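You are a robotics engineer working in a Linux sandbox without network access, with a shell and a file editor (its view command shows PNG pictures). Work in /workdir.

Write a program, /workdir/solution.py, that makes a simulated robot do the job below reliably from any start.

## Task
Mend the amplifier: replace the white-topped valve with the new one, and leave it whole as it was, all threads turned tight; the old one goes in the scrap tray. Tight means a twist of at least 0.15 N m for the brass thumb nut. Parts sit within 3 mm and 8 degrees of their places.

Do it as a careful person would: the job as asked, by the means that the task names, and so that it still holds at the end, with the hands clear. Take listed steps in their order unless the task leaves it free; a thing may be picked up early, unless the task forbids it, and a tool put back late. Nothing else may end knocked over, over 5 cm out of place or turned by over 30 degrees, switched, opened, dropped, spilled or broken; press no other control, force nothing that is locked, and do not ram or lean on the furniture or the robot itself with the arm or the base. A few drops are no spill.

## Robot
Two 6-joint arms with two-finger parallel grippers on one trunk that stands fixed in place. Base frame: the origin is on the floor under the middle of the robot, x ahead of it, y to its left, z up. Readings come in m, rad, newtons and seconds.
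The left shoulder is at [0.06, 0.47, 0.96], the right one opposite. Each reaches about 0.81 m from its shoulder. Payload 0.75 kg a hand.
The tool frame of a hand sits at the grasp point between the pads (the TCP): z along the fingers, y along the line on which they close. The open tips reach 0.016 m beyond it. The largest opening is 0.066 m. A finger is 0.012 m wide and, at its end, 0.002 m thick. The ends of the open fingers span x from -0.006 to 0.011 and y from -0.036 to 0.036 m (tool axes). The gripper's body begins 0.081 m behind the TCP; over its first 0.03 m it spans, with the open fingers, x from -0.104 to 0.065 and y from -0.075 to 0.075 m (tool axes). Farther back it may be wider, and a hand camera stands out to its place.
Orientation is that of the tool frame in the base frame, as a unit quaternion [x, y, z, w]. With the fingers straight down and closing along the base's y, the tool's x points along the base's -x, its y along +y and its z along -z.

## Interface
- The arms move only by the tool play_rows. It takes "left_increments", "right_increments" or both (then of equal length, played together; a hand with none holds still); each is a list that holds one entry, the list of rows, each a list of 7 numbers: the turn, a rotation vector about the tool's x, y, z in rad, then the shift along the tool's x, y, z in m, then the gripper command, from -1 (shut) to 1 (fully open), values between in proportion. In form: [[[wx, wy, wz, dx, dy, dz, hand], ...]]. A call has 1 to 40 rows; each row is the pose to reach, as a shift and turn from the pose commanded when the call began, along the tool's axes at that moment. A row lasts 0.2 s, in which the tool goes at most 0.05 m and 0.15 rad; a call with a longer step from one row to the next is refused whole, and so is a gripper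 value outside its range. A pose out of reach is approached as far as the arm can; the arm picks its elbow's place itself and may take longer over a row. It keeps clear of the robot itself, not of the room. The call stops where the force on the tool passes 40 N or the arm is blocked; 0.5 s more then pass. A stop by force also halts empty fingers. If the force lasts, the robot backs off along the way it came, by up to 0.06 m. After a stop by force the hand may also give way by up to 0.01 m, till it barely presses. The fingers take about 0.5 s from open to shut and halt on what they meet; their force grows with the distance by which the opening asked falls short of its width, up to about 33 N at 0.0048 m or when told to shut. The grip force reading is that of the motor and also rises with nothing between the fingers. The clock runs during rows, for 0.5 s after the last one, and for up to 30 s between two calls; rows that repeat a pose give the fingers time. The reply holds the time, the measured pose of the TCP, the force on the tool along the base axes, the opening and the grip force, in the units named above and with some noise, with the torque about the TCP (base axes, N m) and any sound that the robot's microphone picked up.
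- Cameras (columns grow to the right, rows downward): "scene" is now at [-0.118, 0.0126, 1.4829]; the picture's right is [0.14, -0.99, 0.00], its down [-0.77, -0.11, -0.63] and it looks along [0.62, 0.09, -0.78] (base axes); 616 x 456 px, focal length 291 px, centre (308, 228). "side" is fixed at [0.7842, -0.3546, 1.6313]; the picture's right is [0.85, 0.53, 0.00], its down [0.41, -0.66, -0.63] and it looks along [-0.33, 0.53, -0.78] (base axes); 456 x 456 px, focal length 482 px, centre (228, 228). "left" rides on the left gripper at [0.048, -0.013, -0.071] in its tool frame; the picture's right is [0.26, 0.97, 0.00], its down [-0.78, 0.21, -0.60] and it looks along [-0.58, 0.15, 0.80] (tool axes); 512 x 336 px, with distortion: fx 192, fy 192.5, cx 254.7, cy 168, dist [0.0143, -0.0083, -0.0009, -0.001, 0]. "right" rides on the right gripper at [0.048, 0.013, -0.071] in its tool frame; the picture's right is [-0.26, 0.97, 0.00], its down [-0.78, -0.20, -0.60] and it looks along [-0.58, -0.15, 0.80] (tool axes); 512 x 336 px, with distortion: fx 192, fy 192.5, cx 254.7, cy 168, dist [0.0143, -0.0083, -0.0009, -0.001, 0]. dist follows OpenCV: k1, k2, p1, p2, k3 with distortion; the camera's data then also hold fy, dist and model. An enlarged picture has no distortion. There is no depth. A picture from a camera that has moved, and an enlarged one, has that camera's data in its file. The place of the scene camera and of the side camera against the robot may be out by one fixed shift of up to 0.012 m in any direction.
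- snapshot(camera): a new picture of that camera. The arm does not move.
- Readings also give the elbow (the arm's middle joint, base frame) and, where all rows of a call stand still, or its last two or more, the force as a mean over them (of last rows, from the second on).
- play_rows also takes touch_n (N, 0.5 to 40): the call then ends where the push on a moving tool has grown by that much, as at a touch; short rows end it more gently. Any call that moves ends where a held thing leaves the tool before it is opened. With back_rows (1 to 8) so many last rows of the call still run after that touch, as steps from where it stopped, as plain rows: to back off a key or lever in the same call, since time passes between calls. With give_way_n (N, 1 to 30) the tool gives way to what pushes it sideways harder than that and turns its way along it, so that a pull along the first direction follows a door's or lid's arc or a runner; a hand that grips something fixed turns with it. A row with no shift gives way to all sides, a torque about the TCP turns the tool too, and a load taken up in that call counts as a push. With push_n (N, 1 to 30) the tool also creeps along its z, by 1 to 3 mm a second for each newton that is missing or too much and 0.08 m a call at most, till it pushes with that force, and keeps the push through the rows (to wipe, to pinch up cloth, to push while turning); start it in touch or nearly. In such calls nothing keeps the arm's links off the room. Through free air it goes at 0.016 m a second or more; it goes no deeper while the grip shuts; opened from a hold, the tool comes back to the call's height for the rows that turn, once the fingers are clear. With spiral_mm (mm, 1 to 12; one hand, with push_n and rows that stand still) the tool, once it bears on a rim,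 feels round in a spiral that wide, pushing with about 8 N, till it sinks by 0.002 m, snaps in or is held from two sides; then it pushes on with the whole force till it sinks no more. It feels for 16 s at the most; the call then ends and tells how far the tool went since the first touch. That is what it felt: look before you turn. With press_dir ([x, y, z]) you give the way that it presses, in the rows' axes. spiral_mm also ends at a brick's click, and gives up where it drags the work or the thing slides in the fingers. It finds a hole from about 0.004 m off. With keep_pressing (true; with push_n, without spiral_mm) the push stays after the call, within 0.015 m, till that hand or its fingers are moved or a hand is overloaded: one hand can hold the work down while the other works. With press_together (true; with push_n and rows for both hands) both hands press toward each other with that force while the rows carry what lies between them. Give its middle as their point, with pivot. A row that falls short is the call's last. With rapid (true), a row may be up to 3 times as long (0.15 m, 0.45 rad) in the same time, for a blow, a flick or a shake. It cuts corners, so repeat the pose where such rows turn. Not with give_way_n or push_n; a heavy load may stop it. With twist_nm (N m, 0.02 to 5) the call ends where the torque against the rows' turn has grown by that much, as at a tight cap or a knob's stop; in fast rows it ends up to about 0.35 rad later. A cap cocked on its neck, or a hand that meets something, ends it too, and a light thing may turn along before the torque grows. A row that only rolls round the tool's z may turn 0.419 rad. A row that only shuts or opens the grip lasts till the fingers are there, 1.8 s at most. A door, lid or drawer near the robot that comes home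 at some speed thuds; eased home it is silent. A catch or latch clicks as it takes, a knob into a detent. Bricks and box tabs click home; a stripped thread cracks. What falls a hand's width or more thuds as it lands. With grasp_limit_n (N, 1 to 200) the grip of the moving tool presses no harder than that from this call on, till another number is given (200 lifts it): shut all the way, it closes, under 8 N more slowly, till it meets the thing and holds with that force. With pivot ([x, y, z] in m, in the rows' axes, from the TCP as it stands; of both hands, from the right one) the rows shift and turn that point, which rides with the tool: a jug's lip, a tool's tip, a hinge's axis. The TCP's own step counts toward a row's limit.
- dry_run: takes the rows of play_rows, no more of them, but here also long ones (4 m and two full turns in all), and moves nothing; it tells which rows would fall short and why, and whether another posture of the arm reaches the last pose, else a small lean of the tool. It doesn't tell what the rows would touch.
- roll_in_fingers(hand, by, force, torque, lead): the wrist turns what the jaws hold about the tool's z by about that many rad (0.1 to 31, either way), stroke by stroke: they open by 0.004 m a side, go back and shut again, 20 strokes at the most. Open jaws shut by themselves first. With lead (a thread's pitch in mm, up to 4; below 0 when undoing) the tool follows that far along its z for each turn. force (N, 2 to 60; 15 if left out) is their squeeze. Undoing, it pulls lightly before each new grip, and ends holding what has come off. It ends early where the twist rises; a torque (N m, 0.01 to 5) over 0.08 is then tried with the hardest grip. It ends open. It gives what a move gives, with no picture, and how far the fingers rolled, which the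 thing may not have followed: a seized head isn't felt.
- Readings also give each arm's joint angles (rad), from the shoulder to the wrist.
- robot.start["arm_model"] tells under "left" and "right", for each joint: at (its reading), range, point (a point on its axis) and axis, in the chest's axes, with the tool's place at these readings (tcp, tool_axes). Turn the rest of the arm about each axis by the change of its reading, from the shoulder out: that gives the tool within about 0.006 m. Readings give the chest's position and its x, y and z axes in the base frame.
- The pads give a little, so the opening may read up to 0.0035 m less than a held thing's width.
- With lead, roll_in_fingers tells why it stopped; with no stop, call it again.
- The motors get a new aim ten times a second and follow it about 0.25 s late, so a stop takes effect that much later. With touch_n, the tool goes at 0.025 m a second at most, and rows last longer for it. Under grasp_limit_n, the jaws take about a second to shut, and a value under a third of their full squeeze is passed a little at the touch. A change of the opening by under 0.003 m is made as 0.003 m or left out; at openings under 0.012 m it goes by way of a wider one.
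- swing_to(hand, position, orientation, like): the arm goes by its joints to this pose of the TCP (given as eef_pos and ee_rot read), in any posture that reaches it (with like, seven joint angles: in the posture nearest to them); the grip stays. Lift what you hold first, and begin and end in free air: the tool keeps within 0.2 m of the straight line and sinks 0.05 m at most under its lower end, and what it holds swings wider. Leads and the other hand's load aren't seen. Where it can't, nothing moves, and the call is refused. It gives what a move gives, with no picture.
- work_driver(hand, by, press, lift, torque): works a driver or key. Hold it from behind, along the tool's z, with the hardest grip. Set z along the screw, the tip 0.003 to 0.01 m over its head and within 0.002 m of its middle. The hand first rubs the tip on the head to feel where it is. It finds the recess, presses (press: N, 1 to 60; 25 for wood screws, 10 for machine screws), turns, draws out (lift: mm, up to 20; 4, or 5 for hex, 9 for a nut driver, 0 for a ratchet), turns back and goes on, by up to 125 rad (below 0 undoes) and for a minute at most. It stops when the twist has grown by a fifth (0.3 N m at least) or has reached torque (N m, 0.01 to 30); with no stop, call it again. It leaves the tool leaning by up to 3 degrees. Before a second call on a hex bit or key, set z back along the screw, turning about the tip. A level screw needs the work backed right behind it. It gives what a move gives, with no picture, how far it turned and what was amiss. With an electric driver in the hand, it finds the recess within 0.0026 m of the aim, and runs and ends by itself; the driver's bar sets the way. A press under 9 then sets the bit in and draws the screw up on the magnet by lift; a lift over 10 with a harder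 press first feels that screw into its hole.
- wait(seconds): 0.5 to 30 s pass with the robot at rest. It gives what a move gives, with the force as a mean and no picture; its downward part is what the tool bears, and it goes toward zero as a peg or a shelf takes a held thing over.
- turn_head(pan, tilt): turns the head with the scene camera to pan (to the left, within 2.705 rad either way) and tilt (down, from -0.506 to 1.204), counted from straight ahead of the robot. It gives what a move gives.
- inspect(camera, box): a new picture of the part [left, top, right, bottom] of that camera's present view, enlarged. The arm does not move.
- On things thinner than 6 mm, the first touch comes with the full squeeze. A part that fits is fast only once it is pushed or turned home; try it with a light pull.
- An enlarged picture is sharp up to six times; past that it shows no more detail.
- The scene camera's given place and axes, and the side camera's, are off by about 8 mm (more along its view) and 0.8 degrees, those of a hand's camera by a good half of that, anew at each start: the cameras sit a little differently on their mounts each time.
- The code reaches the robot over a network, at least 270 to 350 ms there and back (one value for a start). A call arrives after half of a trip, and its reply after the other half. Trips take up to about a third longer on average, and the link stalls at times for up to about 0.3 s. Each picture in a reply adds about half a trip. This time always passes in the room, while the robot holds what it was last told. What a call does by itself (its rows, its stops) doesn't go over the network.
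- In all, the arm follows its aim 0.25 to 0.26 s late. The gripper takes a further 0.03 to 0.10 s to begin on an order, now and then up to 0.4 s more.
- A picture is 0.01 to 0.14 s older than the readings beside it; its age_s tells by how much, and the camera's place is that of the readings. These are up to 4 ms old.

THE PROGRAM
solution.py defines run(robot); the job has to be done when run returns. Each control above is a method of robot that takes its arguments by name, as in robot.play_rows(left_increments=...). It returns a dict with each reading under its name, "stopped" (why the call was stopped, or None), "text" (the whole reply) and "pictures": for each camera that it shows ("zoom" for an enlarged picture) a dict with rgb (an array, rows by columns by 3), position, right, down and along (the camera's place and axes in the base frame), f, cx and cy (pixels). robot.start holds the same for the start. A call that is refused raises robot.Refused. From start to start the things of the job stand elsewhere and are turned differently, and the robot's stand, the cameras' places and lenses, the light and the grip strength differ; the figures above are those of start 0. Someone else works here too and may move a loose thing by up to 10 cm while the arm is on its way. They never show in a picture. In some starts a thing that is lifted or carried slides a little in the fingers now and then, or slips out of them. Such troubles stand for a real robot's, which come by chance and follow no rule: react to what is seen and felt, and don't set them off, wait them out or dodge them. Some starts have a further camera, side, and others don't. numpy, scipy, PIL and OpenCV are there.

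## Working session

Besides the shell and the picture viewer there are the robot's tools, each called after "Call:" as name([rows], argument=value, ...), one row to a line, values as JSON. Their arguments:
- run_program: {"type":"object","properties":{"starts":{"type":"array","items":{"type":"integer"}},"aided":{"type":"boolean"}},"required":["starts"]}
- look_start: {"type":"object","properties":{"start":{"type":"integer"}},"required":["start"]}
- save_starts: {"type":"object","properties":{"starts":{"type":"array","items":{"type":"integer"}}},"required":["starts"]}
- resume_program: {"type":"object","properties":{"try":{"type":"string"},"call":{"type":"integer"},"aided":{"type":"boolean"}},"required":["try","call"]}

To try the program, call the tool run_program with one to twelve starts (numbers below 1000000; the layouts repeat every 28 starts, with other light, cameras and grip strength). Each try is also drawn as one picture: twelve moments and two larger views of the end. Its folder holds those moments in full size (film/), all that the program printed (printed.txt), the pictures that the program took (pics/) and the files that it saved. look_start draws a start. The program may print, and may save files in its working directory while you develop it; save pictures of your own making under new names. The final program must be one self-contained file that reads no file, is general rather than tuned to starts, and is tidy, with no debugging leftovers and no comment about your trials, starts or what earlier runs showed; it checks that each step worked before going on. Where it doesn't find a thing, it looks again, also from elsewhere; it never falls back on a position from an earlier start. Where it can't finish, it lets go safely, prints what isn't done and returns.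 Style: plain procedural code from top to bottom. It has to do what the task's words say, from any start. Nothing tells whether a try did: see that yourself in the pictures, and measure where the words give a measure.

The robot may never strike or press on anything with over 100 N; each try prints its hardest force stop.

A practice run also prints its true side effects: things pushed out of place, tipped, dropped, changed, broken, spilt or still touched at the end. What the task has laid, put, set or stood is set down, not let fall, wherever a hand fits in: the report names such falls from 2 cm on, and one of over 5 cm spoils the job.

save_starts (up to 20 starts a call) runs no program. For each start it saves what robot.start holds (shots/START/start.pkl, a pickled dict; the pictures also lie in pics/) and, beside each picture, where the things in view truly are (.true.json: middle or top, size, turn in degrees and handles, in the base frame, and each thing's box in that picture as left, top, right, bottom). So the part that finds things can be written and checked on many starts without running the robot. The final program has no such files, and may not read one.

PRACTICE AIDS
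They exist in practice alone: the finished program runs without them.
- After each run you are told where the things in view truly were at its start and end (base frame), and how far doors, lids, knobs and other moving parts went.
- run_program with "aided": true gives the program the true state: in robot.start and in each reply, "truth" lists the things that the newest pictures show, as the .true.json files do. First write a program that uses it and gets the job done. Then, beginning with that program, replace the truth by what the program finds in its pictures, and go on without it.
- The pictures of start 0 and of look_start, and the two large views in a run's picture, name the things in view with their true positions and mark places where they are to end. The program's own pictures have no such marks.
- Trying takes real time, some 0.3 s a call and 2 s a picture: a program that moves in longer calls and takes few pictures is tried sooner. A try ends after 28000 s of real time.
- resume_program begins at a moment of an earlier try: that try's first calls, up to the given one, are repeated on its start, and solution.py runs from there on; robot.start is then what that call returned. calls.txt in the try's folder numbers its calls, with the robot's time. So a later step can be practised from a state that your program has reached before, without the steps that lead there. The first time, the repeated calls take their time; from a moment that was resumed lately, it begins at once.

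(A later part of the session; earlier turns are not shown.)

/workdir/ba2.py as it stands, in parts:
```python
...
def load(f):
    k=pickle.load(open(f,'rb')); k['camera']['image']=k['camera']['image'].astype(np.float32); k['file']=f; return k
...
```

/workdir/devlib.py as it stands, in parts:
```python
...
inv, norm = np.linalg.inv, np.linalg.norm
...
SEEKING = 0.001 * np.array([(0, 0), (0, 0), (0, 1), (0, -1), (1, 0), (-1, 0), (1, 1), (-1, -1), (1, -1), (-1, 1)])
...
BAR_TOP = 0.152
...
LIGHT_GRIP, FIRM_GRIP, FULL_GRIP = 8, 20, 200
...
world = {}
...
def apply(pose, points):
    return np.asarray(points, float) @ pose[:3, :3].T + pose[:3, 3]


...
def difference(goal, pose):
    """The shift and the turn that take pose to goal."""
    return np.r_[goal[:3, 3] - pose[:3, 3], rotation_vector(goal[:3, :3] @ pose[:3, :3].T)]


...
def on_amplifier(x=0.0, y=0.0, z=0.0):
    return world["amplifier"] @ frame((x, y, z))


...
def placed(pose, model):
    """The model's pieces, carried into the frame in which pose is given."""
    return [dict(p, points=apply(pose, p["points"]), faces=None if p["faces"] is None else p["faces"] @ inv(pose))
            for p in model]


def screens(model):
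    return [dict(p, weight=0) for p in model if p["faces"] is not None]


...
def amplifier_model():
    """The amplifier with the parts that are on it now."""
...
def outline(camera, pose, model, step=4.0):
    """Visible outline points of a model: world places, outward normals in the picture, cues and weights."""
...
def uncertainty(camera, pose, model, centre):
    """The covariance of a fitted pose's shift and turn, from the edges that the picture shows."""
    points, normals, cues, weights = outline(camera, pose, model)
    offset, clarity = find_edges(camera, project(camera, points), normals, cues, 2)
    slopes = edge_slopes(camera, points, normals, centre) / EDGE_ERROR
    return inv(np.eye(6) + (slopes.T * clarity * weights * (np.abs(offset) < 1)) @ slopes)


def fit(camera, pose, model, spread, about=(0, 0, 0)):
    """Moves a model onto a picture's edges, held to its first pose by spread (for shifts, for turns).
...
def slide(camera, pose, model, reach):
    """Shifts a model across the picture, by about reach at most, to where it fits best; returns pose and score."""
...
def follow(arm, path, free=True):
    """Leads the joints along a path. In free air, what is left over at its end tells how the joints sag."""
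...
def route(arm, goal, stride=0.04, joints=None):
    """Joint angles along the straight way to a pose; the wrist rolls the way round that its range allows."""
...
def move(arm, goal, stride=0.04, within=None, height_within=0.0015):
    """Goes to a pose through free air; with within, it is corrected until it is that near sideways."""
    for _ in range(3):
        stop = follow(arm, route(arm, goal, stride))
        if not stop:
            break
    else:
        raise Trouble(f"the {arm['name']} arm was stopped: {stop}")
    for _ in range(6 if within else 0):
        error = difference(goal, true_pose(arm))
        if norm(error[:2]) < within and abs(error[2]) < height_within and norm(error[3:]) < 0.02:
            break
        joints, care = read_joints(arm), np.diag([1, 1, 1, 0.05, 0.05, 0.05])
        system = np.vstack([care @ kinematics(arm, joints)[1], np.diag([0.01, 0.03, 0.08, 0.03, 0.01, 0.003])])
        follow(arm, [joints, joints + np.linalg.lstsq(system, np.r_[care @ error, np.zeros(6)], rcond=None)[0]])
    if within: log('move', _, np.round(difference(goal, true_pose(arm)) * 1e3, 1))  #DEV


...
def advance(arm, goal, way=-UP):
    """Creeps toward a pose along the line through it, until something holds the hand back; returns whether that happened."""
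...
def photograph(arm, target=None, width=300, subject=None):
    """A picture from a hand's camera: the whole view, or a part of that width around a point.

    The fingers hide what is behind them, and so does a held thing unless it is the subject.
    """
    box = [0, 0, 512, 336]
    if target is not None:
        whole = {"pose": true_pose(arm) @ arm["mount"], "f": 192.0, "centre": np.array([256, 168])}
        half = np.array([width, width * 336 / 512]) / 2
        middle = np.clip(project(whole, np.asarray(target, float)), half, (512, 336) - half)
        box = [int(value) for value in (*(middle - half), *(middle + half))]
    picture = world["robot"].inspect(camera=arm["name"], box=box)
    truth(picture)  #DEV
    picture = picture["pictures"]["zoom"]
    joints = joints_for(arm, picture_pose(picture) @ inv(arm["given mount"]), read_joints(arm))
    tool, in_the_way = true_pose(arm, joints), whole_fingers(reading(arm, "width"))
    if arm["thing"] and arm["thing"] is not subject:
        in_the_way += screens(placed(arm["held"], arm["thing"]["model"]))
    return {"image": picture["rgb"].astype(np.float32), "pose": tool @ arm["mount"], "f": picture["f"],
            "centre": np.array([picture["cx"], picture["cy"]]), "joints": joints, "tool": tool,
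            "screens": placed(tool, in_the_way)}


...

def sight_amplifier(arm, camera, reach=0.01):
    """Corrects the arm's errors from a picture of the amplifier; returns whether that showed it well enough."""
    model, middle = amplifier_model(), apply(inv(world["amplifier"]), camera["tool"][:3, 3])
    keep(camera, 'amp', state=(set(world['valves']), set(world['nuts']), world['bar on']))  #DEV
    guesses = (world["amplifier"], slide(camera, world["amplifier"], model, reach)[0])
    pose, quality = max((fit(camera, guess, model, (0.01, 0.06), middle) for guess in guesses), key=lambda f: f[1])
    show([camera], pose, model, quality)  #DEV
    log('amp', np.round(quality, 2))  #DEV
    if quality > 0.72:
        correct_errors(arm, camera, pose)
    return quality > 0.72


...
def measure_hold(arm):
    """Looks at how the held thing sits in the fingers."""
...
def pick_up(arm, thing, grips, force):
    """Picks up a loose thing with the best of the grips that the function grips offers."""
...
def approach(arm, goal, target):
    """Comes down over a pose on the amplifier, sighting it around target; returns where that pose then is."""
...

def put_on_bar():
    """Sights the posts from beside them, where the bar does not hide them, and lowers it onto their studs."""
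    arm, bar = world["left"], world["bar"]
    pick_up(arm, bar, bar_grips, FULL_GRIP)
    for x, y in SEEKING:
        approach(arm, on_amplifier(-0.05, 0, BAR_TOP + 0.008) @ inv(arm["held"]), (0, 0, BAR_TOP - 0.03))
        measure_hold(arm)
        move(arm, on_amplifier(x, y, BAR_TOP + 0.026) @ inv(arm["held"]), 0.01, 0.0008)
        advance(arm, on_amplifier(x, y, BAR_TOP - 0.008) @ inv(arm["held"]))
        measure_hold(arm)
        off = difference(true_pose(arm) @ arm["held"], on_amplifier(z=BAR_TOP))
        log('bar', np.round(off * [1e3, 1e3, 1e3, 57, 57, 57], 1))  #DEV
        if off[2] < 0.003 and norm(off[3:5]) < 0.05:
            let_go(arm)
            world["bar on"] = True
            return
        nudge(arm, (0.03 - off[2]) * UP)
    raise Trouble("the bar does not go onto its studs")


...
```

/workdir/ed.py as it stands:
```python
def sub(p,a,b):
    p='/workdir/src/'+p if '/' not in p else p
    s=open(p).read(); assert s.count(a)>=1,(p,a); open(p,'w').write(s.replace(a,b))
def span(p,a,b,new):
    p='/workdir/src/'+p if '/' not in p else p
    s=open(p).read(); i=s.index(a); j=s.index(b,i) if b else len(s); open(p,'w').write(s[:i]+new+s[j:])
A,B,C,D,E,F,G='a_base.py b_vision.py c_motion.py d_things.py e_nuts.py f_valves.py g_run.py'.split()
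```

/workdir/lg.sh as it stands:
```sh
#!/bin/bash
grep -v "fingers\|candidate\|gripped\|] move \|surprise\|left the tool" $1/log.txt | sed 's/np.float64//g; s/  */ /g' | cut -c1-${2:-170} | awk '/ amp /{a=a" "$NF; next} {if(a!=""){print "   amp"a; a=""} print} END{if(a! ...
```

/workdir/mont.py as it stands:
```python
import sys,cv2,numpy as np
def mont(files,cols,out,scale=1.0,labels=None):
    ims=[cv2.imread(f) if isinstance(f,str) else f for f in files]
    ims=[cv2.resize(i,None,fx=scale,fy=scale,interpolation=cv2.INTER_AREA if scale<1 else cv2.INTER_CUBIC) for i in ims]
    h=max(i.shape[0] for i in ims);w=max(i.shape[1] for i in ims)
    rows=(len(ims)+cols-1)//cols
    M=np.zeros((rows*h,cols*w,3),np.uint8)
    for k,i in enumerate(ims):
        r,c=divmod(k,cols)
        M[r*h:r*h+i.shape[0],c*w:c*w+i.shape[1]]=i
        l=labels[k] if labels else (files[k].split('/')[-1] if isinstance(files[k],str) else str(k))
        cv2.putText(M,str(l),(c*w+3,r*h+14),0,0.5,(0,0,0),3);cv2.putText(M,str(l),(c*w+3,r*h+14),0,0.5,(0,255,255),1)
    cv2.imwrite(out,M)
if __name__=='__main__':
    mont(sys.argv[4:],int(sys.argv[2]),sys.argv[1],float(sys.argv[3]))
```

```bash
cd /workdir
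python3 - <<'EOF'
from ed import *
sub(A,'''def screens(model):
    return [dict(p, weight=0) for p in model if p["faces"] is not None]''','''def screens(model, margin=0.0):
    return [dict(p, weight=0, faces=p["faces"] - (0, 0, 0, margin)) for p in model if p["faces"] is not None]''')
sub(C,'screens(placed(arm["held"], arm["thing"]["model"]))','screens(placed(arm["held"], arm["thing"]["model"]), 0.003)')
span(E,'def put_on_bar():','        advance(arm, on_amplifier(x, y, BAR_TOP - 0.008)','''def put_on_bar():
    """Lowers the bar onto its studs; where it stops on them it is lifted and tried a little aside."""
    arm, bar = world["left"], world["bar"]
    pick_up(arm, bar, bar_grips, FULL_GRIP)
    for x, y in SEEKING:
        approach(arm, on_amplifier(z=BAR_TOP + 0.003) @ inv(arm["held"]), (0, 0, BAR_TOP))
        measure_hold(arm)
        move(arm, on_amplifier(x, y, BAR_TOP + 0.026) @ inv(arm["held"]), 0.01, 0.0008)
''')
sub(E,'if off[2] < 0.003 and norm(off[3:5]) < 0.05:','if abs(off[2]) < 0.0035 and norm(off[3:5]) < 0.05:')
sub(C,'''    for _ in range(3):
        stop = follow(arm, route(arm, goal, stride))''','''    for _ in range(3):
        stop = follow(arm, route(arm, goal, min(stride, 0.02) if arm["thing"] else stride))''')
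EOF
python3 build.py lib; cat > t26.py <<'EOF'
from devlib import *
import glob,pickle,sys
for f in sorted(glob.glob(sys.argv[1])):
  for margin in (0,.003):
    k=pickle.load(open(f,'rb')); c=k['camera']; c['image']=c['image'].astype(np.float32)
    if len(c['screens'])<3: continue
    c['screens']=c['screens'][:2]+screens(c['screens'][2:],margin)
    world['valves'],world['nuts'],world['bar on']=k['state']; m=amplifier_model(); A=k['amplifier']
    mid=apply(inv(A),c['tool'][:3,3]); pose,q=fit(c,A,m,(.01,.06),mid)
    U=uncertainty(c,pose,m,c['tool'][:3,3]); s=difference(A@inv(pose)@c['tool'],c['tool'])
    print(f[-13:-8],margin,'q%.2f'%q,'n',len(outline(c,pose,m)[0]),'sd',np.round(np.sqrt(np.diag(U))*[1e3,1e3,1e3,57,57,57],2),'s',np.round(s*[1e3,1e3,1e3,57,57,57],1))
EOF
python3 t26.py 'runs/035_start2/k*_amp.pkl';  python3 t26.py 'runs/034_start2/k0[346][4901]*_amp.pkl' | tail -n 14
```

```text
k0449 0 q0.96 n 149 sd [1.13 1.54 0.6  0.71 0.4  0.36] s [-0.5 -1.1  0.1  0.1 -0.  -0.2]
k0449 0.003 q0.94 n 79 sd [3.83 8.04 3.9  3.43 0.67 2.23] s [ 0.5 -1.7 -0.1  0.2  0.2 -0. ]
k0451 0 q0.95 n 141 sd [0.94 1.25 0.58 0.73 0.38 0.37] s [-0.3  0.4 -0.3 -0.  -0.1 -0.1]
k0451 0.003 q0.57 n 126 sd [1.05 1.87 0.87 0.97 0.41 0.84] s [ 4.8  6.3 -8.9 -4.8 -0.3 -2.3]
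k0482 0 q0.93 n 120 sd [1.43 2.95 2.51 0.98 0.55 0.85] s [ 0.5 -1.1  1.   0.2  0.4  0.1]
k0482 0.003 q0.95 n 119 sd [1.56 4.78 2.68 1.65 0.55 1.19] s [ 0.5 -1.3  0.9  0.2  0.4  0.1]
k0484 0 q0.64 n 152 sd [0.91 1.12 0.57 0.52 0.36 0.51] s [  5.4   3.5 -11.1  -2.5  -0.4  -1.6]
k0484 0.003 q0.77 n 113 sd [1.21 2.68 1.97 1.27 0.44 1.07] s [  5.8   8.3 -10.7  -5.4  -0.2  -2.9]
k0485 0 q0.65 n 127 sd [1.23 1.79 0.8  0.76 0.51 0.72] s [  7.5   3.6 -11.6  -3.    0.1  -0.9]
k0485 0.003 q0.69 n 103 sd [2.35 5.04 2.7  2.58 0.6  2.06] s [  7.8   2.9 -14.1  -2.7  -0.3  -1.3]
k0448 0 q0.96 n 139 sd [0.93 1.28 0.59 0.76 0.38 0.37] s [-0.1  0.4 -0.1 -0.  -0.1 -0. ]
k0448 0.003 q0.96 n 99 sd [1.24 2.68 1.88 1.27 0.43 0.94] s [ 0.  -0.7  0.1  0.4 -0.   0.3]
k0494 0 q0.95 n 151 sd [1.14 1.64 0.6  0.72 0.39 0.35] s [ 0.2 -0.3  0.1 -0.   0.  -0. ]
k0494 0.003 q0.93 n 94 sd [2.34 5.82 2.72 2.34 0.51 1.6 ] s [ 0.5 -2.4  0.4  0.7  0.2  0.5]
k0496 0 q0.95 n 148 sd [0.99 1.25 0.57 0.67 0.39 0.36] s [-0.3  0.  -0.3  0.1 -0.   0. ]
k0496 0.003 q0.94 n 109 sd [1.19 2.48 1.64 1.12 0.45 0.88] s [-0.1 -1.3 -0.3  0.5  0.   0.5]
k0600 0 q0.95 n 152 sd [1.1  1.6  0.6  0.69 0.37 0.34] s [-0.1 -0.6  0.1 -0.1  0.  -0. ]
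k0600 0.003 q0.94 n 92 sd [2.5  5.32 2.71 2.16 0.51 1.46] s [ 0.2 -2.5  0.3  0.6  0.1  0.5]
k0602 0 q0.94 n 148 sd [0.92 1.27 0.54 0.66 0.36 0.36] s [ 0.3  0.6 -0.2  0.  -0.   0. ]
k0602 0.003 q0.94 n 109 sd [1.15 2.42 1.62 1.14 0.41 0.85] s [ 0.5 -0.6 -0.2  0.5 -0.   0.4]
k0640 0 q0.94 n 559 sd [0.22 0.21 0.25 0.09 0.1  0.08] s [ 1.5  1.8 -1.3  0.   0.6  0.2]
k0640 0.003 q0.94 n 548 sd [0.22 0.21 0.25 0.09 0.1  0.08] s [ 1.5  1.8 -1.2  0.   0.6  0.2]
k0642 0 q0.90 n 627 sd [0.2  0.16 0.2  0.08 0.1  0.08] s [-0.3 -0.1  0.1 -0.1  0.2 -0. ]
k0642 0.003 q0.90 n 598 sd [0.2  0.16 0.2  0.08 0.1  0.08] s [-0.3 -0.1  0.1 -0.1  0.2 -0. ]
```

```bash
cd /workdir && python3 - <<'EOF'
from ed import *
sub(A,'''def screens(model, margin=0.0):
    return [dict(p, weight=0, faces=p["faces"] - (0, 0, 0, margin)) for p in model if p["faces"] is not None]''','''def screens(model):
    return [dict(p, weight=0) for p in model if p["faces"] is not None]''')
sub(C,'screens(placed(arm["held"], arm["thing"]["model"]), 0.003)','screens(placed(arm["held"], arm["thing"]["model"]))')
EOF
python3 build.py lib; cat > t26.py <<'EOF'
from devlib import *
import glob,pickle,sys
for f in sorted(sum((glob.glob(a) for a in sys.argv[1:]),[])):
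    k=pickle.load(open(f,'rb')); c=k['camera']; c['image']=c['image'].astype(np.float32)
    world['valves'],world['nuts'],world['bar on']=k['state']; m=amplifier_model(); A=k['amplifier']
    mid=apply(inv(A),c['tool'][:3,3]); out=[]
    for spread in ((.01,.06),(.001,.005)):
        pose,q=max((fit(c,g,m,spread,mid) for g in (A,slide(c,A,m,.01)[0])),key=lambda f:f[1]); s=difference(A@inv(pose)@c['tool'],c['tool'])
        out.append((q,s))
    if abs(out[0][0]-out[1][0])>.02 or norm(out[0][1][:3]-out[1][1][:3])>.0004 or out[1][0]<.8: print(f[5:8],f[-13:-8],*['q%.2f %s'%(q,np.round(s*[1e3,1e3,1e3,57,57,57],1)) for q,s in out])
EOF
python3 t26.py 'runs/035_start2/k*_amp.pkl' 'runs/034*/k*_amp.pkl' 'runs/036*/k*_amp.pkl'
```

```text
034 k0013 q0.92 [-1.4 -0.6  0.   0.4  0.3  0.2] q0.93 [-1.1 -0.  -0.   0.2  0.3  0.2]
034 k0837 q0.99 [ 3.  -2.4  1.6  0.5  0.3  0.6] q0.96 [ 2.9 -1.9  1.6  0.3  0.3  0.5]
034 k0929 q0.75 [-1.3  1.   0.1 -0.3 -0.4 -0.1] q0.87 [ 0.2  0.   0.2  0.   0.1 -0.1]
034 k0931 q0.77 [ 0.1  0.3 -0.2 -0.2 -0.2 -0. ] q0.77 [ 0.1  0.2 -0.2 -0.2 -0.2 -0. ]
034 k0936 q0.86 [ 2.7 -0.2 -2.5  0.2 -0.1 -0.3] q0.87 [ 2.6 -0.2 -1.9  0.2 -0.1 -0.2]
034 k0013 q0.94 [ 3.2 -0.1 -0.7 -0.6 -0.7 -0.3] q0.94 [ 2.8 -0.7 -0.4 -0.5 -0.7 -0.3]
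035 k0482 q0.93 [ 0.5 -1.1  1.   0.2  0.4  0.1] q0.91 [ 0.1 -0.4  0.1 -0.   0.1 -0.1]
035 k0484 q0.64 [  5.4   3.5 -11.1  -2.5  -0.4  -1.6] q0.94 [ 0.   0.3 -0.3  0.1  0.2 -0. ]
035 k0485 q0.65 [  7.5   3.6 -11.6  -3.    0.1  -0.9] q0.95 [ 0.1  0.3 -0.3  0.   0.1  0. ]
036 k0450 q0.94 [ 0.2  0.5 -0.6 -0.1 -0.1 -0.1] q0.92 [ 0.2  0.5 -0.5 -0.  -0.  -0.1]
036 k0467 q0.87 [ 0.  -0.1  0.4 -0.1 -0.   0. ] q0.89 [ 0.  -0.1  0.3 -0.  -0.   0. ]
036 k0498 q0.90 [ 0.7 -1.1 -0.4  0.1  0.3  0. ] q0.92 [ 0.5 -0.7 -0.4  0.   0.3 -0. ]
036 k0500 q0.91 [ 0.6 -0.2 -0.3  0.1  0.3  0. ] q0.89 [ 0.4  0.  -0.3  0.   0.2  0. ]
```

```bash
cd /workdir && python3 - <<'EOF'
from ed import *
sub(C,'''    pose, quality = max((fit(camera, guess, model, (0.01, 0.06), middle) for guess in guesses), key=lambda f: f[1])''','''    fits = [fit(camera, guess, model, (reach / 10, reach / 2), middle) for guess in guesses]
    pose, quality = max(fits, key=lambda f: f[1])''')
sub(C,'def sight_amplifier(arm, camera, reach=0.01):','def sight_amplifier(arm, camera, reach):')
EOF
python3 build.py dev
```

```text
(no output)
```

Call:
run_program(starts=[22,6,15,7], aided=true)

```text
start 22: the program ran to its end; ended at 526 s after 269 calls; force stops 0; side effects: none; picture: runs/037_start22/film.png
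truly, at the start (base frame, m): retainer bar middle [0.33, 0.14, 0.928], turned -90.0 degrees; valve middle [0.33, 0.172, 0.882], turned -90.0 degrees; valve middle [0.415, -0.075, 0.841], turned -90.0 degrees; brass thumb nut middle [0.33, 0.225, 0.939], turned -90.0 degrees; brass thumb nut middle [0.33, 0.055, 0.939], turned -90.0 degrees; white-topped valve middle [0.33, 0.108, 0.882], turned -90.0 degrees; scrap top [0.352, -0.151, 0.794], turned 5.0 degrees; scrap tray middle [0.352, -0.153, 0.804], turned 5.0 degrees; amplifier chassis middle [0.364, 0.14, 0.865], turned -90.0 degrees; service work board middle [0.36, 0.13, 0.793], turned -90.0 degrees; cavity cover middle [0.653, 0.19, 0.932], turned -90.0 degrees; lithium cell middle [0.55, -0.23, 0.819], turned -10.0 degrees; yellow guitar plug middle [0.559, -0.125, 0.787], turned 62.0 degrees; job sheet middle [0.35, -0.365, 0.781], its own corners [[0.265, -0.332, 0.78], [0.291, -0.434, 0.781], [0.434, -0.398, 0.78], [0.409, -0.296, 0.78]], 100% lying open; lithium cell middle [0.55, -0.29, 0.819], turned 30.0 degrees; truss rod wrench middle [0.551, 0.479, 0.8], turned -8.0 degrees
truly, at the end (base frame, m): retainer bar middle [0.394, 0.335, 0.796], turned 0.0 degrees; valve middle [0.33, 0.172, 0.882], turned -90.0 degrees; valve middle [0.417, -0.073, 0.841], turned -89.0 degrees; brass thumb nut middle [0.269, 0.353, 0.799], turned 130.0 degrees; brass thumb nut middle [0.269, 0.309, 0.799], turned -171.0 degrees; white-topped valve middle [0.356, -0.171, 0.805], turned -93.0 degrees; scrap top [0.352, -0.151, 0.793], turned 5.0 degrees; job sheet middle [0.35, -0.365, 0.781], its own corners [[0.265, -0.332, 0.78], [0.291, -0.434, 0.781], [0.434, -0.398, 0.78], [0.409, -0.296, 0.78]], 100%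 lying open; amplifier chassis middle [0.364, 0.14, 0.865], turned -90.0 degrees; scrap tray middle [0.352, -0.154, 0.804], turned 5.0 degrees; service work board middle [0.36, 0.13, 0.793], turned -90.0 degrees; lithium cell middle [0.55, -0.29, 0.819], turned 30.0 degrees; mixing cup middle [0.52, -0.4, 0.808], turned -90.0 degrees; lithium cell middle [0.55, -0.23, 0.819], turned -10.0 degrees; cavity cover middle [0.653, 0.19, 0.932], turned -90.0 degrees; truss rod wrench middle [0.551, 0.479, 0.8], turned -8.0 degrees
truly, parts that move: test button slides from 0 (shut) to 2 (open) mm: -0 at the start, -0 to -0 on the way, -0 at the end; guitar blend knob turns from 0 (shut) to 300 (open) degrees: 300 at the start, 300 to 300 on the way, 300 at the end; guitar tone knob turns from 0 (shut) to 300 (open) degrees: 300 at the start, 300 to 300 on the way, 300 at the end; case carrying handle turns from 0 (shut) to 90 (open) degrees: 0 at the start, 0 to 0 on the way, 0 at the end
fit the new valve: the right arm finds no way to get there
fit the new valve: the right arm finds no way to get there
fit the new valve: the right arm finds no way to get there
Not done: fit the new valve, put on the bar, put on the right nut, put on the left nut, check the whole

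start 6: the program ran to its end; ended at 2011 s after 1083 calls; force stops 0; side effects: none; picture: runs/037_start6/film.png
truly, at the start (base frame, m): retainer bar middle [0.38, 0.04, 0.928], turned -90.0 degrees; valve middle [0.38, 0.072, 0.882], turned -90.0 degrees; valve middle [0.286, 0.021, 0.802], turned 176.0 degrees; brass thumb nut middle [0.38, 0.125, 0.939], turned -90.0 degrees; brass thumb nut middle [0.38, -0.045, 0.939], turned -90.0 degrees; white-topped valve middle [0.38, 0.008, 0.882], turned -90.0 degrees; scrap top [0.35, -0.17, 0.796], turned -90.0 degrees; scrap tray middle [0.35, -0.17, 0.807], turned -90.0 degrees; amplifier chassis middle [0.414, 0.04, 0.865], turned -90.0 degrees; service work board middle [0.41, 0.03, 0.793], turned -90.0 degrees
truly, at the end (base frame, m): retainer bar middle [0.38, 0.038, 0.928], turned -90.0 degrees; valve middle [0.381, 0.071, 0.882], turned -90.0 degrees; valve middle [0.381, 0.007, 0.882], turned -166.0 degrees; brass thumb nut middle [0.38, 0.124, 0.939], turned 94.0 degrees; brass thumb nut middle [0.381, -0.046, 0.939], turned -98.0 degrees; white-topped valve middle [0.347, -0.168, 0.812], turned 0.0 degrees; scrap top [0.351, -0.171, 0.796], turned -90.0 degrees; scrap tray middle [0.351, -0.171, 0.807], turned -90.0 degrees; amplifier leaflet middle [0.401, 0.553, 0.913], turned -96.0 degrees; job sheet middle [0.4, -0.465, 0.781], its own corners [[0.315, -0.432, 0.78], [0.341, -0.534, 0.781], [0.484, -0.498, 0.78], [0.459, -0.396, 0.78]], 100% lying open; amplifier chassis middle [0.415, 0.039, 0.865], turned -90.0 degrees; lithium cell middle [0.6, -0.33, 0.819], turned -10.0 degrees; lithium cell middle [0.6, -0.39, 0.819], turned 30.0 degrees; truss rod wrench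 middle [0.601, 0.379, 0.8], turned -8.0 degrees; service work board middle [0.411, 0.029, 0.793], turned -90.0 degrees; mixing cup middle [0.57, -0.5, 0.808], turned -90.0 degrees
truly, parts that move: case carrying handle turns from 0 (shut) to 90 (open) degrees: 0 at the start, 0 to 0 on the way, 0 at the end; guitar blend knob turns from 0 (shut) to 300 (open) degrees: 300 at the start, 300 to 300 on the way, 300 at the end; guitar tone knob turns from 0 (shut) to 300 (open) degrees: 300 at the start, 300 to 300 on the way, 300 at the end; test button slides from 0 (shut) to 2 (open) mm: -0 at the start, -0 to -0 on the way, -0 at the end; guitar volume knob turns from 0 (shut) to 300 (open) degrees: 300 at the start, 300 to 300 on the way, 300 at the end
solution.py:679: RuntimeWarning: invalid value encountered in arccos
  log('chose', np.round(cost, 2), 'lean', np.round(np.degrees(np.arccos(-pose[2, 2]))), 'crowding', np.round(crowding(arm, pose, opening), 4))  #DEV
put on the bar: the bar does not go onto its studs
The amplifier is mended.

start 15: the program ran to its end; ended at 1130 s after 612 calls; force stops 0; side effects: none; picture: runs/037_start15/film.png
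truly, at the start (base frame, m): retainer bar middle [0.38, 0.14, 0.928], turned -90.0 degrees; valve middle [0.38, 0.172, 0.882], turned -90.0 degrees; valve middle [0.399, -0.091, 0.807], turned -76.0 degrees; brass thumb nut middle [0.38, 0.225, 0.939], turned -90.0 degrees; brass thumb nut middle [0.38, 0.055, 0.939], turned -90.0 degrees; white-topped valve middle [0.38, 0.108, 0.882], turned -90.0 degrees; scrap top [0.535, -0.1, 0.793], turned -93.0 degrees; amplifier chassis middle [0.414, 0.14, 0.865], turned -90.0 degrees; service work board middle [0.41, 0.13, 0.793], turned -90.0 degrees; scrap tray middle [0.537, -0.1, 0.804], turned -93.0 degrees
truly, at the end (base frame, m): retainer bar middle [0.379, 0.139, 0.928], turned -90.0 degrees; valve middle [0.379, 0.172, 0.882], turned -90.0 degrees; valve middle [0.38, 0.108, 0.882], turned 133.0 degrees; brass thumb nut middle [0.379, 0.225, 0.939], turned -161.0 degrees; brass thumb nut middle [0.38, 0.055, 0.939], turned -170.0 degrees; white-topped valve middle [0.56, -0.099, 0.803], turned -6.0 degrees; scrap top [0.537, -0.101, 0.792], turned -91.0 degrees; amplifier chassis middle [0.413, 0.14, 0.865], turned -90.0 degrees; job sheet middle [0.4, -0.365, 0.781], its own corners [[0.315, -0.332, 0.78], [0.341, -0.434, 0.781], [0.484, -0.398, 0.78], [0.459, -0.296, 0.78]], 100% lying open; service work board middle [0.41, 0.13, 0.793], turned -90.0 degrees; lithium cell middle [0.6, -0.29, 0.819], turned 30.0 degrees; mixing cup middle [0.57, -0.4, 0.808], turned -90.0 degrees; lithium cell middle [0.6, -0.23, 0.819], turned -10.0 degrees; amplifier leaflet middle [0.41, 0.646, 0.913], turned -85.0 degrees; scrap tray middle [0.54, -0.101, 0.803], turned -91.0 degrees
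truly, parts that move: guitar blend knob turns from 0 (shut) to 300 (open) degrees: 300 at the start, 300 to 300 on the way, 300 at the end; guitar tone knob turns from 0 (shut) to 300 (open) degrees: 300 at the start, 300 to 300 on the way, 300 at the end; case carrying handle turns from 0 (shut) to 90 (open) degrees: 0 at the start, 0 to 0 on the way, 0 at the end; test button slides from 0 (shut) to 2 (open) mm: -0 at the start, -0 to -0 on the way, -0 at the end; guitar volume knob turns from 0 (shut) to 300 (open) degrees: 300 at the start, 300 to 300 on the way, 300 at the end
The amplifier is mended.

start 7: the program ran to its end; ended at 1305 s after 763 calls; force stops 0; side effects: none; picture: runs/037_start7/film.png
truly, at the start (base frame, m): retainer bar middle [0.38, 0.19, 0.928], turned -90.0 degrees; valve middle [0.38, 0.222, 0.882], turned -90.0 degrees; valve middle [0.489, 0.003, 0.807], turned -39.0 degrees; brass thumb nut middle [0.38, 0.275, 0.939], turned -90.0 degrees; brass thumb nut middle [0.38, 0.105, 0.939], turned -90.0 degrees; white-topped valve middle [0.38, 0.158, 0.882], turned -90.0 degrees; scrap top [0.378, -0.041, 0.796], turned -179.0 degrees; amplifier chassis middle [0.414, 0.19, 0.865], turned -90.0 degrees; practice fretboard middle [0.325, -0.6, 0.79], turned -88.0 degrees; service work board middle [0.41, 0.18, 0.793], turned -90.0 degrees; job sheet middle [0.4, -0.315, 0.781], its own corners [[0.316, -0.282, 0.78], [0.341, -0.384, 0.781], [0.484, -0.348, 0.78], [0.459, -0.246, 0.78]], 100% lying open
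truly, at the end (base frame, m): retainer bar middle [0.381, 0.189, 0.928], turned -90.0 degrees; valve middle [0.38, 0.221, 0.882], turned -90.0 degrees; valve middle [0.38, 0.157, 0.882], turned 84.0 degrees; brass thumb nut middle [0.316, 0.403, 0.799], turned 96.0 degrees; brass thumb nut middle [0.381, 0.104, 0.939], turned -100.0 degrees; white-topped valve middle [0.381, -0.036, 0.812], turned -87.0 degrees; scrap top [0.379, -0.041, 0.796], turned -179.0 degrees; amplifier chassis middle [0.414, 0.19, 0.865], turned -90.0 degrees; job sheet middle [0.4, -0.315, 0.781], its own corners [[0.316, -0.282, 0.78], [0.341, -0.384, 0.781], [0.484, -0.348, 0.78], [0.459, -0.246, 0.78]], 100% lying open; service work board middle [0.411, 0.18, 0.793], turned -90.0 degrees; mixing cup middle [0.57, -0.35, 0.808], turned -90.0 degrees; scrap tray middle [0.379, -0.041, 0.807], turned -179.0 degrees; lithium cell middle [0.6, -0.24, 0.819], turned 30.0 degrees; practice fretboard middle [0.325, -0.6, 0.79], turned -88.0 degrees; lithium cell middle [0.6, -0.18, 0.819], turned -10.0 degrees; cavity cover middle [0.703, 0.24, 0.932], turned -90.0 degrees
truly, parts that move: test button slides from 0 (shut) to 2 (open) mm: -0 at the start, -0 to -0 on the way, -0 at the end; guitar blend knob turns from 0 (shut) to 300 (open) degrees: 300 at the start, 300 to 300 on the way, 300 at the end; guitar tone knob turns from 0 (shut) to 300 (open) degrees: 300 at the start, 300 to 300 on the way, 300 at the end
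put on the left nut: the nut slipped out of the fingers
put on the left nut: a nut does not catch its thread
put on the left nut: a nut does not catch its thread
Not done: put on the left nut, check the whole
```

```bash
cd /workdir; ./lg.sh runs/037_start7 200 | grep -v "CHECKPOINT\|^   amp" | sed -n '/STEP scrap/,$p' | sed 's/([-0-9.]*,[-0-9.]*)//g' | cut -c1-150 | awk '/STEP put on the left nut/{n++} n<3' | head -120
```

```text
[169 t332] STEP scrap the old valve
[172 t338] chose 0.0 lean 10.0 crowding 0.0
[175 t341] checked tray 0.89 [ 0.386 -0.039 0.819]
[175 t341] chose 0.0 lean 2.0 crowding 0.0
[178 t346] sight tray 0.87 [-2.2 -3.9 5.6 4.6 -1. -0.5]
[185 t357] tops {-1: np.float32(0.9981972), 1: np.float32(0.37884867)}
[197 t373] took old valve 0.0277
[198 t376] SAID left None :: heard: pop
[198 t376] pull 0.022 0.0228 [0.5, -1.6, -7.5] pop
[200 t377] hold old valve 0.93 [-0.2 -1.2 -0.6 0.3 -0.3 0.7] at [11.6 0.2 67. ] [-0.164 -0.006 -0.986]
[204 t385] hold old valve 0.92 [-0. -0. -0.1 0. 0. 0.3] at [11.6 0.2 66.9] [-0.164 -0.006 -0.986]
[207 t392] sight old valve 0.86 [ 1.6 -0.5 -0.8 -1.2 0.9 -0.4]
[210 t396] sight old valve 0.83 [ 0.3 -0.7 -0.8 -0.2 1. 1.5]
[212 t401] sight old valve 0.8 [ 0.8 3.3 -2.9 -1.2 0.6 -0.6]
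[214 t408] took old valve 0.0288
[218 t414] hold old valve 0.75 [ 0.6 1.5 -2.3 -1.5 -2.4 -0.9] at [39.5 -0.2 4.5] [-0.999 0.022 -0.043]
[218 t414] chose -0.06 lean 6.0 crowding 0.0
[222 t426] sight tray 0.93 [ 0.4 2.9 -0.4 -2.3 -0.6 -0.2]
[223 t426] hold old valve 0.93 [ 0.1 0.1 0.1 0.2 -0. 0. ] at [39.6 -0.1 4.6] [-0.999 0.021 -0.043]
[229 t435] lags 1.1 2.9 5.5 7.9 [-1.8, -2.8, 12.9]
[234 t441] sight old valve 0.87 [-0.9 5.2 -0.6 3.6 1.8 1.6]
[235 t441] sight tray 0.98 [ 0. 0.8 -1.3 -3.2 0.4 -0. ]
[235 t441] in tray [ 3. 5. -8.]
[235 t441] STEP fit the new valve
[236 t444] chose 0.0 lean 10.0 crowding 0.0
[240 t448] checked new valve 0.85 [0.508 0.017 0.81 ]
[240 t448] whiteness 0.25
[240 t448] chose 0.0 lean 21.0 crowding 0.0
[243 t462] sight new valve 0.84 [-0.2 0.3 1.3 1.9 -0.7 0.6]
[243 t462] chose 4.01 lean 25.0 crowding 0.0107
[248 t476] sight new valve 0.85 [ 1.9 3.6 -1.7 -4.3 3.2 0.5]
[252 t484] sight new valve 0.86 [-0.1 0.9 -0.2 -0.4 -0.7 0.3]
[261 t496] lags -5.2 -3.4 -1.9 0.0 7.3 [5.3, 5.3, 18.8]
[263 t498] lags (no touch) 1.3
[264 t500] took new valve 0.0306
[266 t502] hold new valve 0.79 [-0.3 -0.2 -0.6 0.4 1. -2.7] at [22.3 -1. 4.7] [-0.999 0.043 0.017]
[270 t516] hold new valve 0.84 [-0. -0.1 -0. -0.5 0.4 0.3] at [22.3 -0.8 4.4] [-0.999 0.039 0.022]
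[274 t526] sight new valve 0.87 [-1.5 -0.5 -3.4 -1.2 3.4 3.3]
[276 t531] sight new valve 0.86 [-0. -0.6 -0.5 -0.2 0.8 0.6]
[278 t533] sight new valve 0.91 [-0.1 -0.2 -0.3 -0.2 0.5 0.4]
[282 t539] took new valve 0.0277
[286 t547] hold new valve 0.81 [ 0.3 0.6 0.1 0.2 -0. 0.2] at [11.8 -0.7 68.2] [-0.173 0.009 -0.985]
[296 t565] hold new valve 0.83 [ 0.1 0. -0.3 -0.7 -0. -3.4] at [11.8 -0.6 67.9] [-0.172 0.008 -0.985]
[296 t565] valve at [ 0.5 -0.4 22.3 0.1 -0. 0.1] [('valve', [0.381, 0.157, 0.903], 85.0, 1)]
[307 t583] lags -0.7 -0.5 -1.0 -0.5 -1.1 -0.7 -0.3 -1.2 0.9 2.9 5.1 [0.3, -1.3, 16.5]
[309 t583] hold new valve 0.84 [ 0.5 -0.2 -0.4 0.6 3. -1.1] at [14.9 -1.5 67. ] [-0.223 0.021 -0.975]
[309 t583] valve at [-0.8 0.5 1.6 2.2 0.5 0. ] [('valve', [0.381, 0.156, 0.883], 85.0, 3)]
[311 t591] pressed 12 [5.8, -4.3, 13.6] 
[313 t594] SAID left None :: heard: snap
[313 t594] pressed 26 [6.8, -8.0, 26.8] snap
[316 t596] hold new valve 0.84 [-0.7 0.2 0.6 -0.6 -2.1 -2.2] at [12.3 -1.2 68. ] [-0.186 0.018 -0.982]
[316 t596] valve at [-1.1 0.4 0.3 0. 0.2 -0.2] [('valve', [0.38, 0.158, 0.882], 84.0, 0)]
[318 t604] STEP put on the bar
[318 t604] chose 0.71 lean 1.0 crowding 0.0035
[323 t612] sight bar 0.99 [ 0.2 0.9 -3.2 0.8 0.6 0.1]
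[325 t614] sight bar 0.99 [-0. -0.1 0.3 -0.3 -0.1 -0. ]
[332 t623] lags (no touch) -0.2 -0.5 0.9 1.4 0.5
[333 t625] took bar 0.0367
[335 t626] hold bar 0.96 [ 0.2 -0.2 -0. 0.3 0.1 -0. ] at [ 2.5 -0.1 8.9] [ 0.001 0.004 -1. ]
[341 t636] hold bar 0.92 [ 0. 0. 0.2 -0.2 0.1 -0. ] at [ 2.6 -0. 9.1] [-0.001 0. -1. ]
[354 t652] lags -1.3 -3.6 -1.4 -0.9 -0.9 0.3 -0.7 -0.5 -0.7 -0.8 0.6 3.0 [1.5, -3.7, 16.5
[355 t652] hold bar 0.96 [-0.1 -0. -0.1 0.3 0.6 -0.1] at [ 2.5 -0. 9. ] [-0.011 0.005 -1. ]
[355 t652] bar [ 0. -1. -0.1 0.2 0.2 -0.1]
[357 t656] STEP put on the right nut
[357 t656] chose 0.35 lean 0.0 crowding 0.0004
[362 t664] sight nut 0.12 [10.2 23. 24.2 0.2 -0.3 -0.8]
[363 t666] chose 0.0 lean 0.0 crowding 0.0
[367 t669] checked nut 0.98 [0.323 0.407 0.805]
[368 t669] checked nut 0.98 [0.394 0.361 0.805]
[368 t669] chose 0.0 lean 0.0 crowding 0.0
[371 t675] sight nut 0.97 [-0.7 -0.3 -0. 0. 0.2 -0.4]
[371 t675] chose 2.1 lean 14.0 crowding 0.006
[376 t683] sight nut 0.95 [ 0. -1. 0.3 0. -0.1 1.1]
[381 t688] sight nut 0.94 [-0.3 -0.1 0.1 -0. -0. 0.2]
[387 t696] lags (no touch) 0.7 1.3 1.0 1.0 1.6
[388 t698] took nut 0.0241
[390 t700] hold nut 0.91 [ 0.5 -0.9 -0.7 0. 0.1 -1.4] at [2.4 0.2 7. ] [-0.248 -0.005 -0.969]
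[396 t709] hold nut 0.95 [ 0. -0. 0. 0.1 0.1 -0.2] at [2.5 0.1 7. ] [-0.25 -0.003 -0.968]
[407 t725] lags -2.2 -0.4 -1.3 -0.8 1.0 1.3 2.9 4.0 [5.2, -6.5, 13.0]
[407 t725] on stud [1.3 0.4 2. ]
[411 t735] comes along? 21.0 0.0
[453 t826] friction 0.03778628604417234
[465 t844] felt [ 0. 0.04 0.06 0.01 0.01 0.03 0.02 -0.02 0.04 -0.02 0.01 -0.06] 0.0238
[484 t872] felt [0. 0.05 0.04 0.04 0.02 0.03 0.03 0.03 0.03 0.11 0.13 0.14 0.17 0.22 0.21 0.26] 0.0238
[497 t892] felt [ 0. 0.2 0.2 0.14 0.18 0.15 0.08 -0.07 0.32 0.32] 0.0223
[499 t895] STEP put on the left nut
[499 t895] chose 1.67 lean 14.0 crowding 0.0051
[504 t903] sight nut 0.94 [ 0.4 1.8 -1.2 0.2 -0.4 -0.8]
[508 t907] sight nut 0.94 [-0.2 -0.3 0.1 0.1 -0. -0.1]
[516 t918] lags (no touch) 1.3 -0.4 -0.9 -0.4 -0.4
[517 t920] took nut 0.0223
[519 t921] hold nut 0.95 [-0.1 0.6 -0.9 -1.4 0. 0.1] at [1.6 0.1 4.9] [-0.244 -0.014 -0.97 ]
[522 t927] STEP put on the left nut
[523 t929] chose 0.0 lean 0.0 crowding 0.0
[527 t932] checked nut 0.86 [0.284 0.393 0.787]
[527 t932] chose 0.0 lean 0.0 crowding 0.0
[529 t937] sight nut 0.84 [-0.1 -0.2 0.2 -0. -0.6 0.9]
[529 t937] chose 0.7 lean 0.0 crowding 0.0022
[534 t944] sight nut 0.8 [-1.1 -0.2 1.4 -0.1 -0. 0.1]
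[537 t948] sight nut 0.8 [ 0.3 -0. 0.4 0.1 -0.1 0.6]
[543 t957] lags (no touch) 1.3 -0.4 -1.0 0.3 0.6
[544 t958] took nut 0.0234
[546 t960] hold nut 0.83 [ 0.2 1.3 -0.2 0.2 0.2 0.7] at [3.1 0.2 6.3] [ 0.004 0. -1. ]
[552 t969] hold nut 0.77 [ 0. -0. -0. 0.1 0.4 0.2] at [3.1 0.2 6.3] [-0.004 0.002 -1. ]
[560 t981] lags -0.1 -0.4 -0.8 -0.2 0.5 1.7 4.1 [6.4, -3.8, 14.5]
[560 t981] on stud [ 0.8 -0.5 2.1]
[564 t991] comes along? 22.0 0.0227
[571 t1000] hold nut 0.72 [-0. 0. 1.2 -0.2 3.7 0. ] at [3.1 0.2 7.5] [-0.069 -0.001 -0.998]
[580 t1013] lags -0.2 1.3 1.8 2.0 1.2 1.7 4.0 [2.4, -1.1, 15.0]
[580 t1013] on stud [ 0.3 -0.7 2. ]
[584 t1022] comes along? 24.0 0.0227
[591 t1031] hold nut 0.74 [ 0.1 -0. -0.1 -0.4 0.2 -1.9] at [3.2 0.1 7.4] [-0.073 -0.005 -0.997]
[600 t1044] lags -0.1 -1.2 0.4 1.0 1.2 2.0 4.2 [1.4, -0.5, 16.2]
[600 t1044] on stud [ 0.7 -0.5 2.2]
[604 t1054] comes along? 23.0 0.0227
[611 t1062] hold nut 0.62 [ 0.4 -0.3 -0.4 -1.5 -1. 0.8] at [ 3.6 -0.1 7. ] [-0.056 -0.033 -0.998]
[620 t1076] lags (no touch) 1.0 0.9 1.3 1.0 1.7 2.6 5.0
[620 t1076] on stud [ 0.2 -0.5 3. ]
[624 t1086] comes along? 22.0 0.0227
[631 t1094] hold nut 0.69 [-0.3 0.3 2. 1.7 1. 1.5] at [3.3 0.1 9. ] [-0.074 -0.005 -0.997]
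```

```bash
cd /workdir && ./lg.sh runs/037_start6 300 | grep -v "CHECKPOINT\|^   amp" | sed -n '/STEP put on the bar/,/STEP put on the right/p' | grep -v "hold bar" | cut -c1-220 | head -40
```

```text
[494 t1084] STEP put on the bar
[494 t1084] chose 0.93 lean 11.0 crowding 0.0037
[499 t1092] sight bar 0.99 [-0.1 -0.9 0.3 0. 0.1 0.2]
[504 t1098] sight bar 0.99 [-0.4 0.4 -0.1 0.2 -0. -0. ]
[511 t1107] lags (no touch) -0.7(1.6,-0.8) -0.5(0.1,0.5) 0.6(-0.5,0.6) 0.1(-0.4,1.1) 0.3(-0.3,-0.3) -0.1(1.0,-1.0)
[512 t1109] took bar 0.0367
[529 t1132] lags 0.8(-0.4,-0.2) 2.1(-0.5,-0.4) 0.1(-0.1,-1.1) -0.5(-0.8,-0.2) 1.6(-1.1,0.0) 4.0(-1.0,0.0) 6.3(-1.0,0.0) [9.1, -10.8, 15.0]
[530 t1132] bar [ 1.1 -0.1 14.8 -0.1 -0. 0.2]
[544 t1148] lags 0.7(-1.1,-0.5) -0.2(-0.3,-1.2) -0.3(-1.0,-0.7) 1.7(-0.9,-0.7) 2.5(-0.5,-0.6) 3.8(-0.6,0.2) 5.7(-0.6,0.5) [8.4, -8.7, 13.7]
[545 t1148] bar [ 0.6 -0.6 14.3 -0.2 0.3 0.4]
[559 t1165] lags 0.6(-0.0,-0.6) -1.5(0.7,-1.5) -3.0(0.5,-1.4) -1.2(-0.9,0.1) 0.5(-1.0,0.4) 2.8(-1.0,0.4) [10.8, -12.2, 12.4]
[560 t1165] bar [ 1.1 0.6 14.4 -0.1 0.3 0.1]
[577 t1186] lags -2.0(0.3,0.2) -1.4(0.3,0.0) -1.1(0.4,-0.1) -0.7(0.1,-0.4) 1.1(-0.1,-0.0) 3.3(0.0,-0.2) 5.6(-0.1,-0.1) [7.9, -7.5, 10.2]
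[578 t1186] bar [ 0.1 -1. 14.6 -0.1 0. 0.2]
[593 t1204] lags 0.2(-0.9,0.1) 1.8(-1.2,0.1) 0.1(-0.6,-0.8) 2.2(-0.5,-0.6) 1.1(-0.3,-0.5) 3.2(-0.3,-0.2) 5.5(-0.5,0.0) 7.9(-0.5,0.1) [9.2, -11.3, 14.9]
[594 t1204] bar [ 1.6 -0.3 14.6 -0. -0.2 0.2]
[610 t1223] lags -1.9(1.2,0.2) -1.7(1.2,0.2) 0.3(-0.4,0.6) -1.9(-0.8,0.1) -3.7(-0.3,-0.8) -3.8(-0.2,-1.0) -1.7(-0.6,-0.7) 0.3(-0.6,-0.5) 2.4(-0.6,-0.4) [-2.8, 3.8, -0.2]
[611 t1223] bar [-0.4 0.3 6.3 -0.2 0.2 0.1]
[625 t1241] lags -0.8(0.7,0.4) 0.6(0.2,1.0) -0.6(0.6,0.5) -0.4(0.2,0.4) 0.7(0.3,0.1) 3.0(-0.0,0.3) 5.4(-0.6,1.1) [8.3, -11.4, 13.7]
[626 t1241] bar [ 1.7 -0.2 14.4 -0.1 -0.2 0.2]
[640 t1257] lags -4.0(0.6,-0.3) -4.3(0.9,0.0) -3.8(0.3,0.1) -2.4(0.0,0.6) 0.1(-0.1,0.8) 2.6(-0.4,1.1) [10.3, -11.6, 13.4]
[641 t1257] bar [-0.6 -2.2 14.4 -0.1 -0. 0. ]
[659 t1279] lags 1.5(-0.2,0.8) 2.1(-0.5,0.9) 1.6(-0.6,-0.4) 1.5(-0.6,-0.8) 3.9(-1.4,-0.0) 4.1(-1.1,-0.2) 4.9(-1.1,-0.6) 7.4(-1.1,-0.6) [12.6, -13.1, 7.3]
[660 t1279] bar [ 2.2 -0.6 14.4 0. -0.4 0.1]
[679 t1302] lags -1.7(0.6,1.8) -1.2(-0.4,1.1) -3.7(0.4,-0.1) -3.0(0.3,-0.4) -1.5(-0.1,0.3) 0.5(-0.0,0.2) 2.8(-0.4,0.4) [1.6, -1.8, 4.4]
[680 t1302] bar [-0.6 0.5 11.4 -0.1 0.3 -0.1]
[681 t1304] TROUBLE put_on_bar the bar does not go onto its studs
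[681 t1304] STEP put on the bar
[702 t1328] lags -2.0(-0.2,0.1) -0.6(0.1,-0.1) 0.2(0.3,-0.3) -2.7(0.3,-0.4) -3.8(0.6,-0.3) -2.7(0.5,0.2) -2.0(0.3,0.1) -2.6(0.7,0.1) -0.6(0.7,0.1) -1.1(0.5,-0.0) 0.3(0.4,-0.0) 2.6(0.3,0.1) [4.0, -5.0, 16.9]
[703 t1328] bar [-0.4 -0. -0.5 -0. 0.3 0. ]
[705 t1332] STEP put on the right nut
```

```bash
cd /workdir && R=runs/037_start7; python3 mont.py v/a.png 3 0.55 $R/f0508* $R/f0519* $(ls $R/f0527* | tail -n 1) $R/f0537* $R/f0546* $R/f0571*; grep "^\[52[0-2] " $R/log.txt | cut -c1-200
```

```text
[520 t924] SAID left stopped in row 5 (left hand): the held thing left the tool; the commanded pose is now the measured one :: stopped in row 5 (left hand): the held thing left the tool; the commanded
[520 t924] TROUBLE put_on_nut the nut slipped out of the fingers
[522 t927] STEP put on the left nut
```

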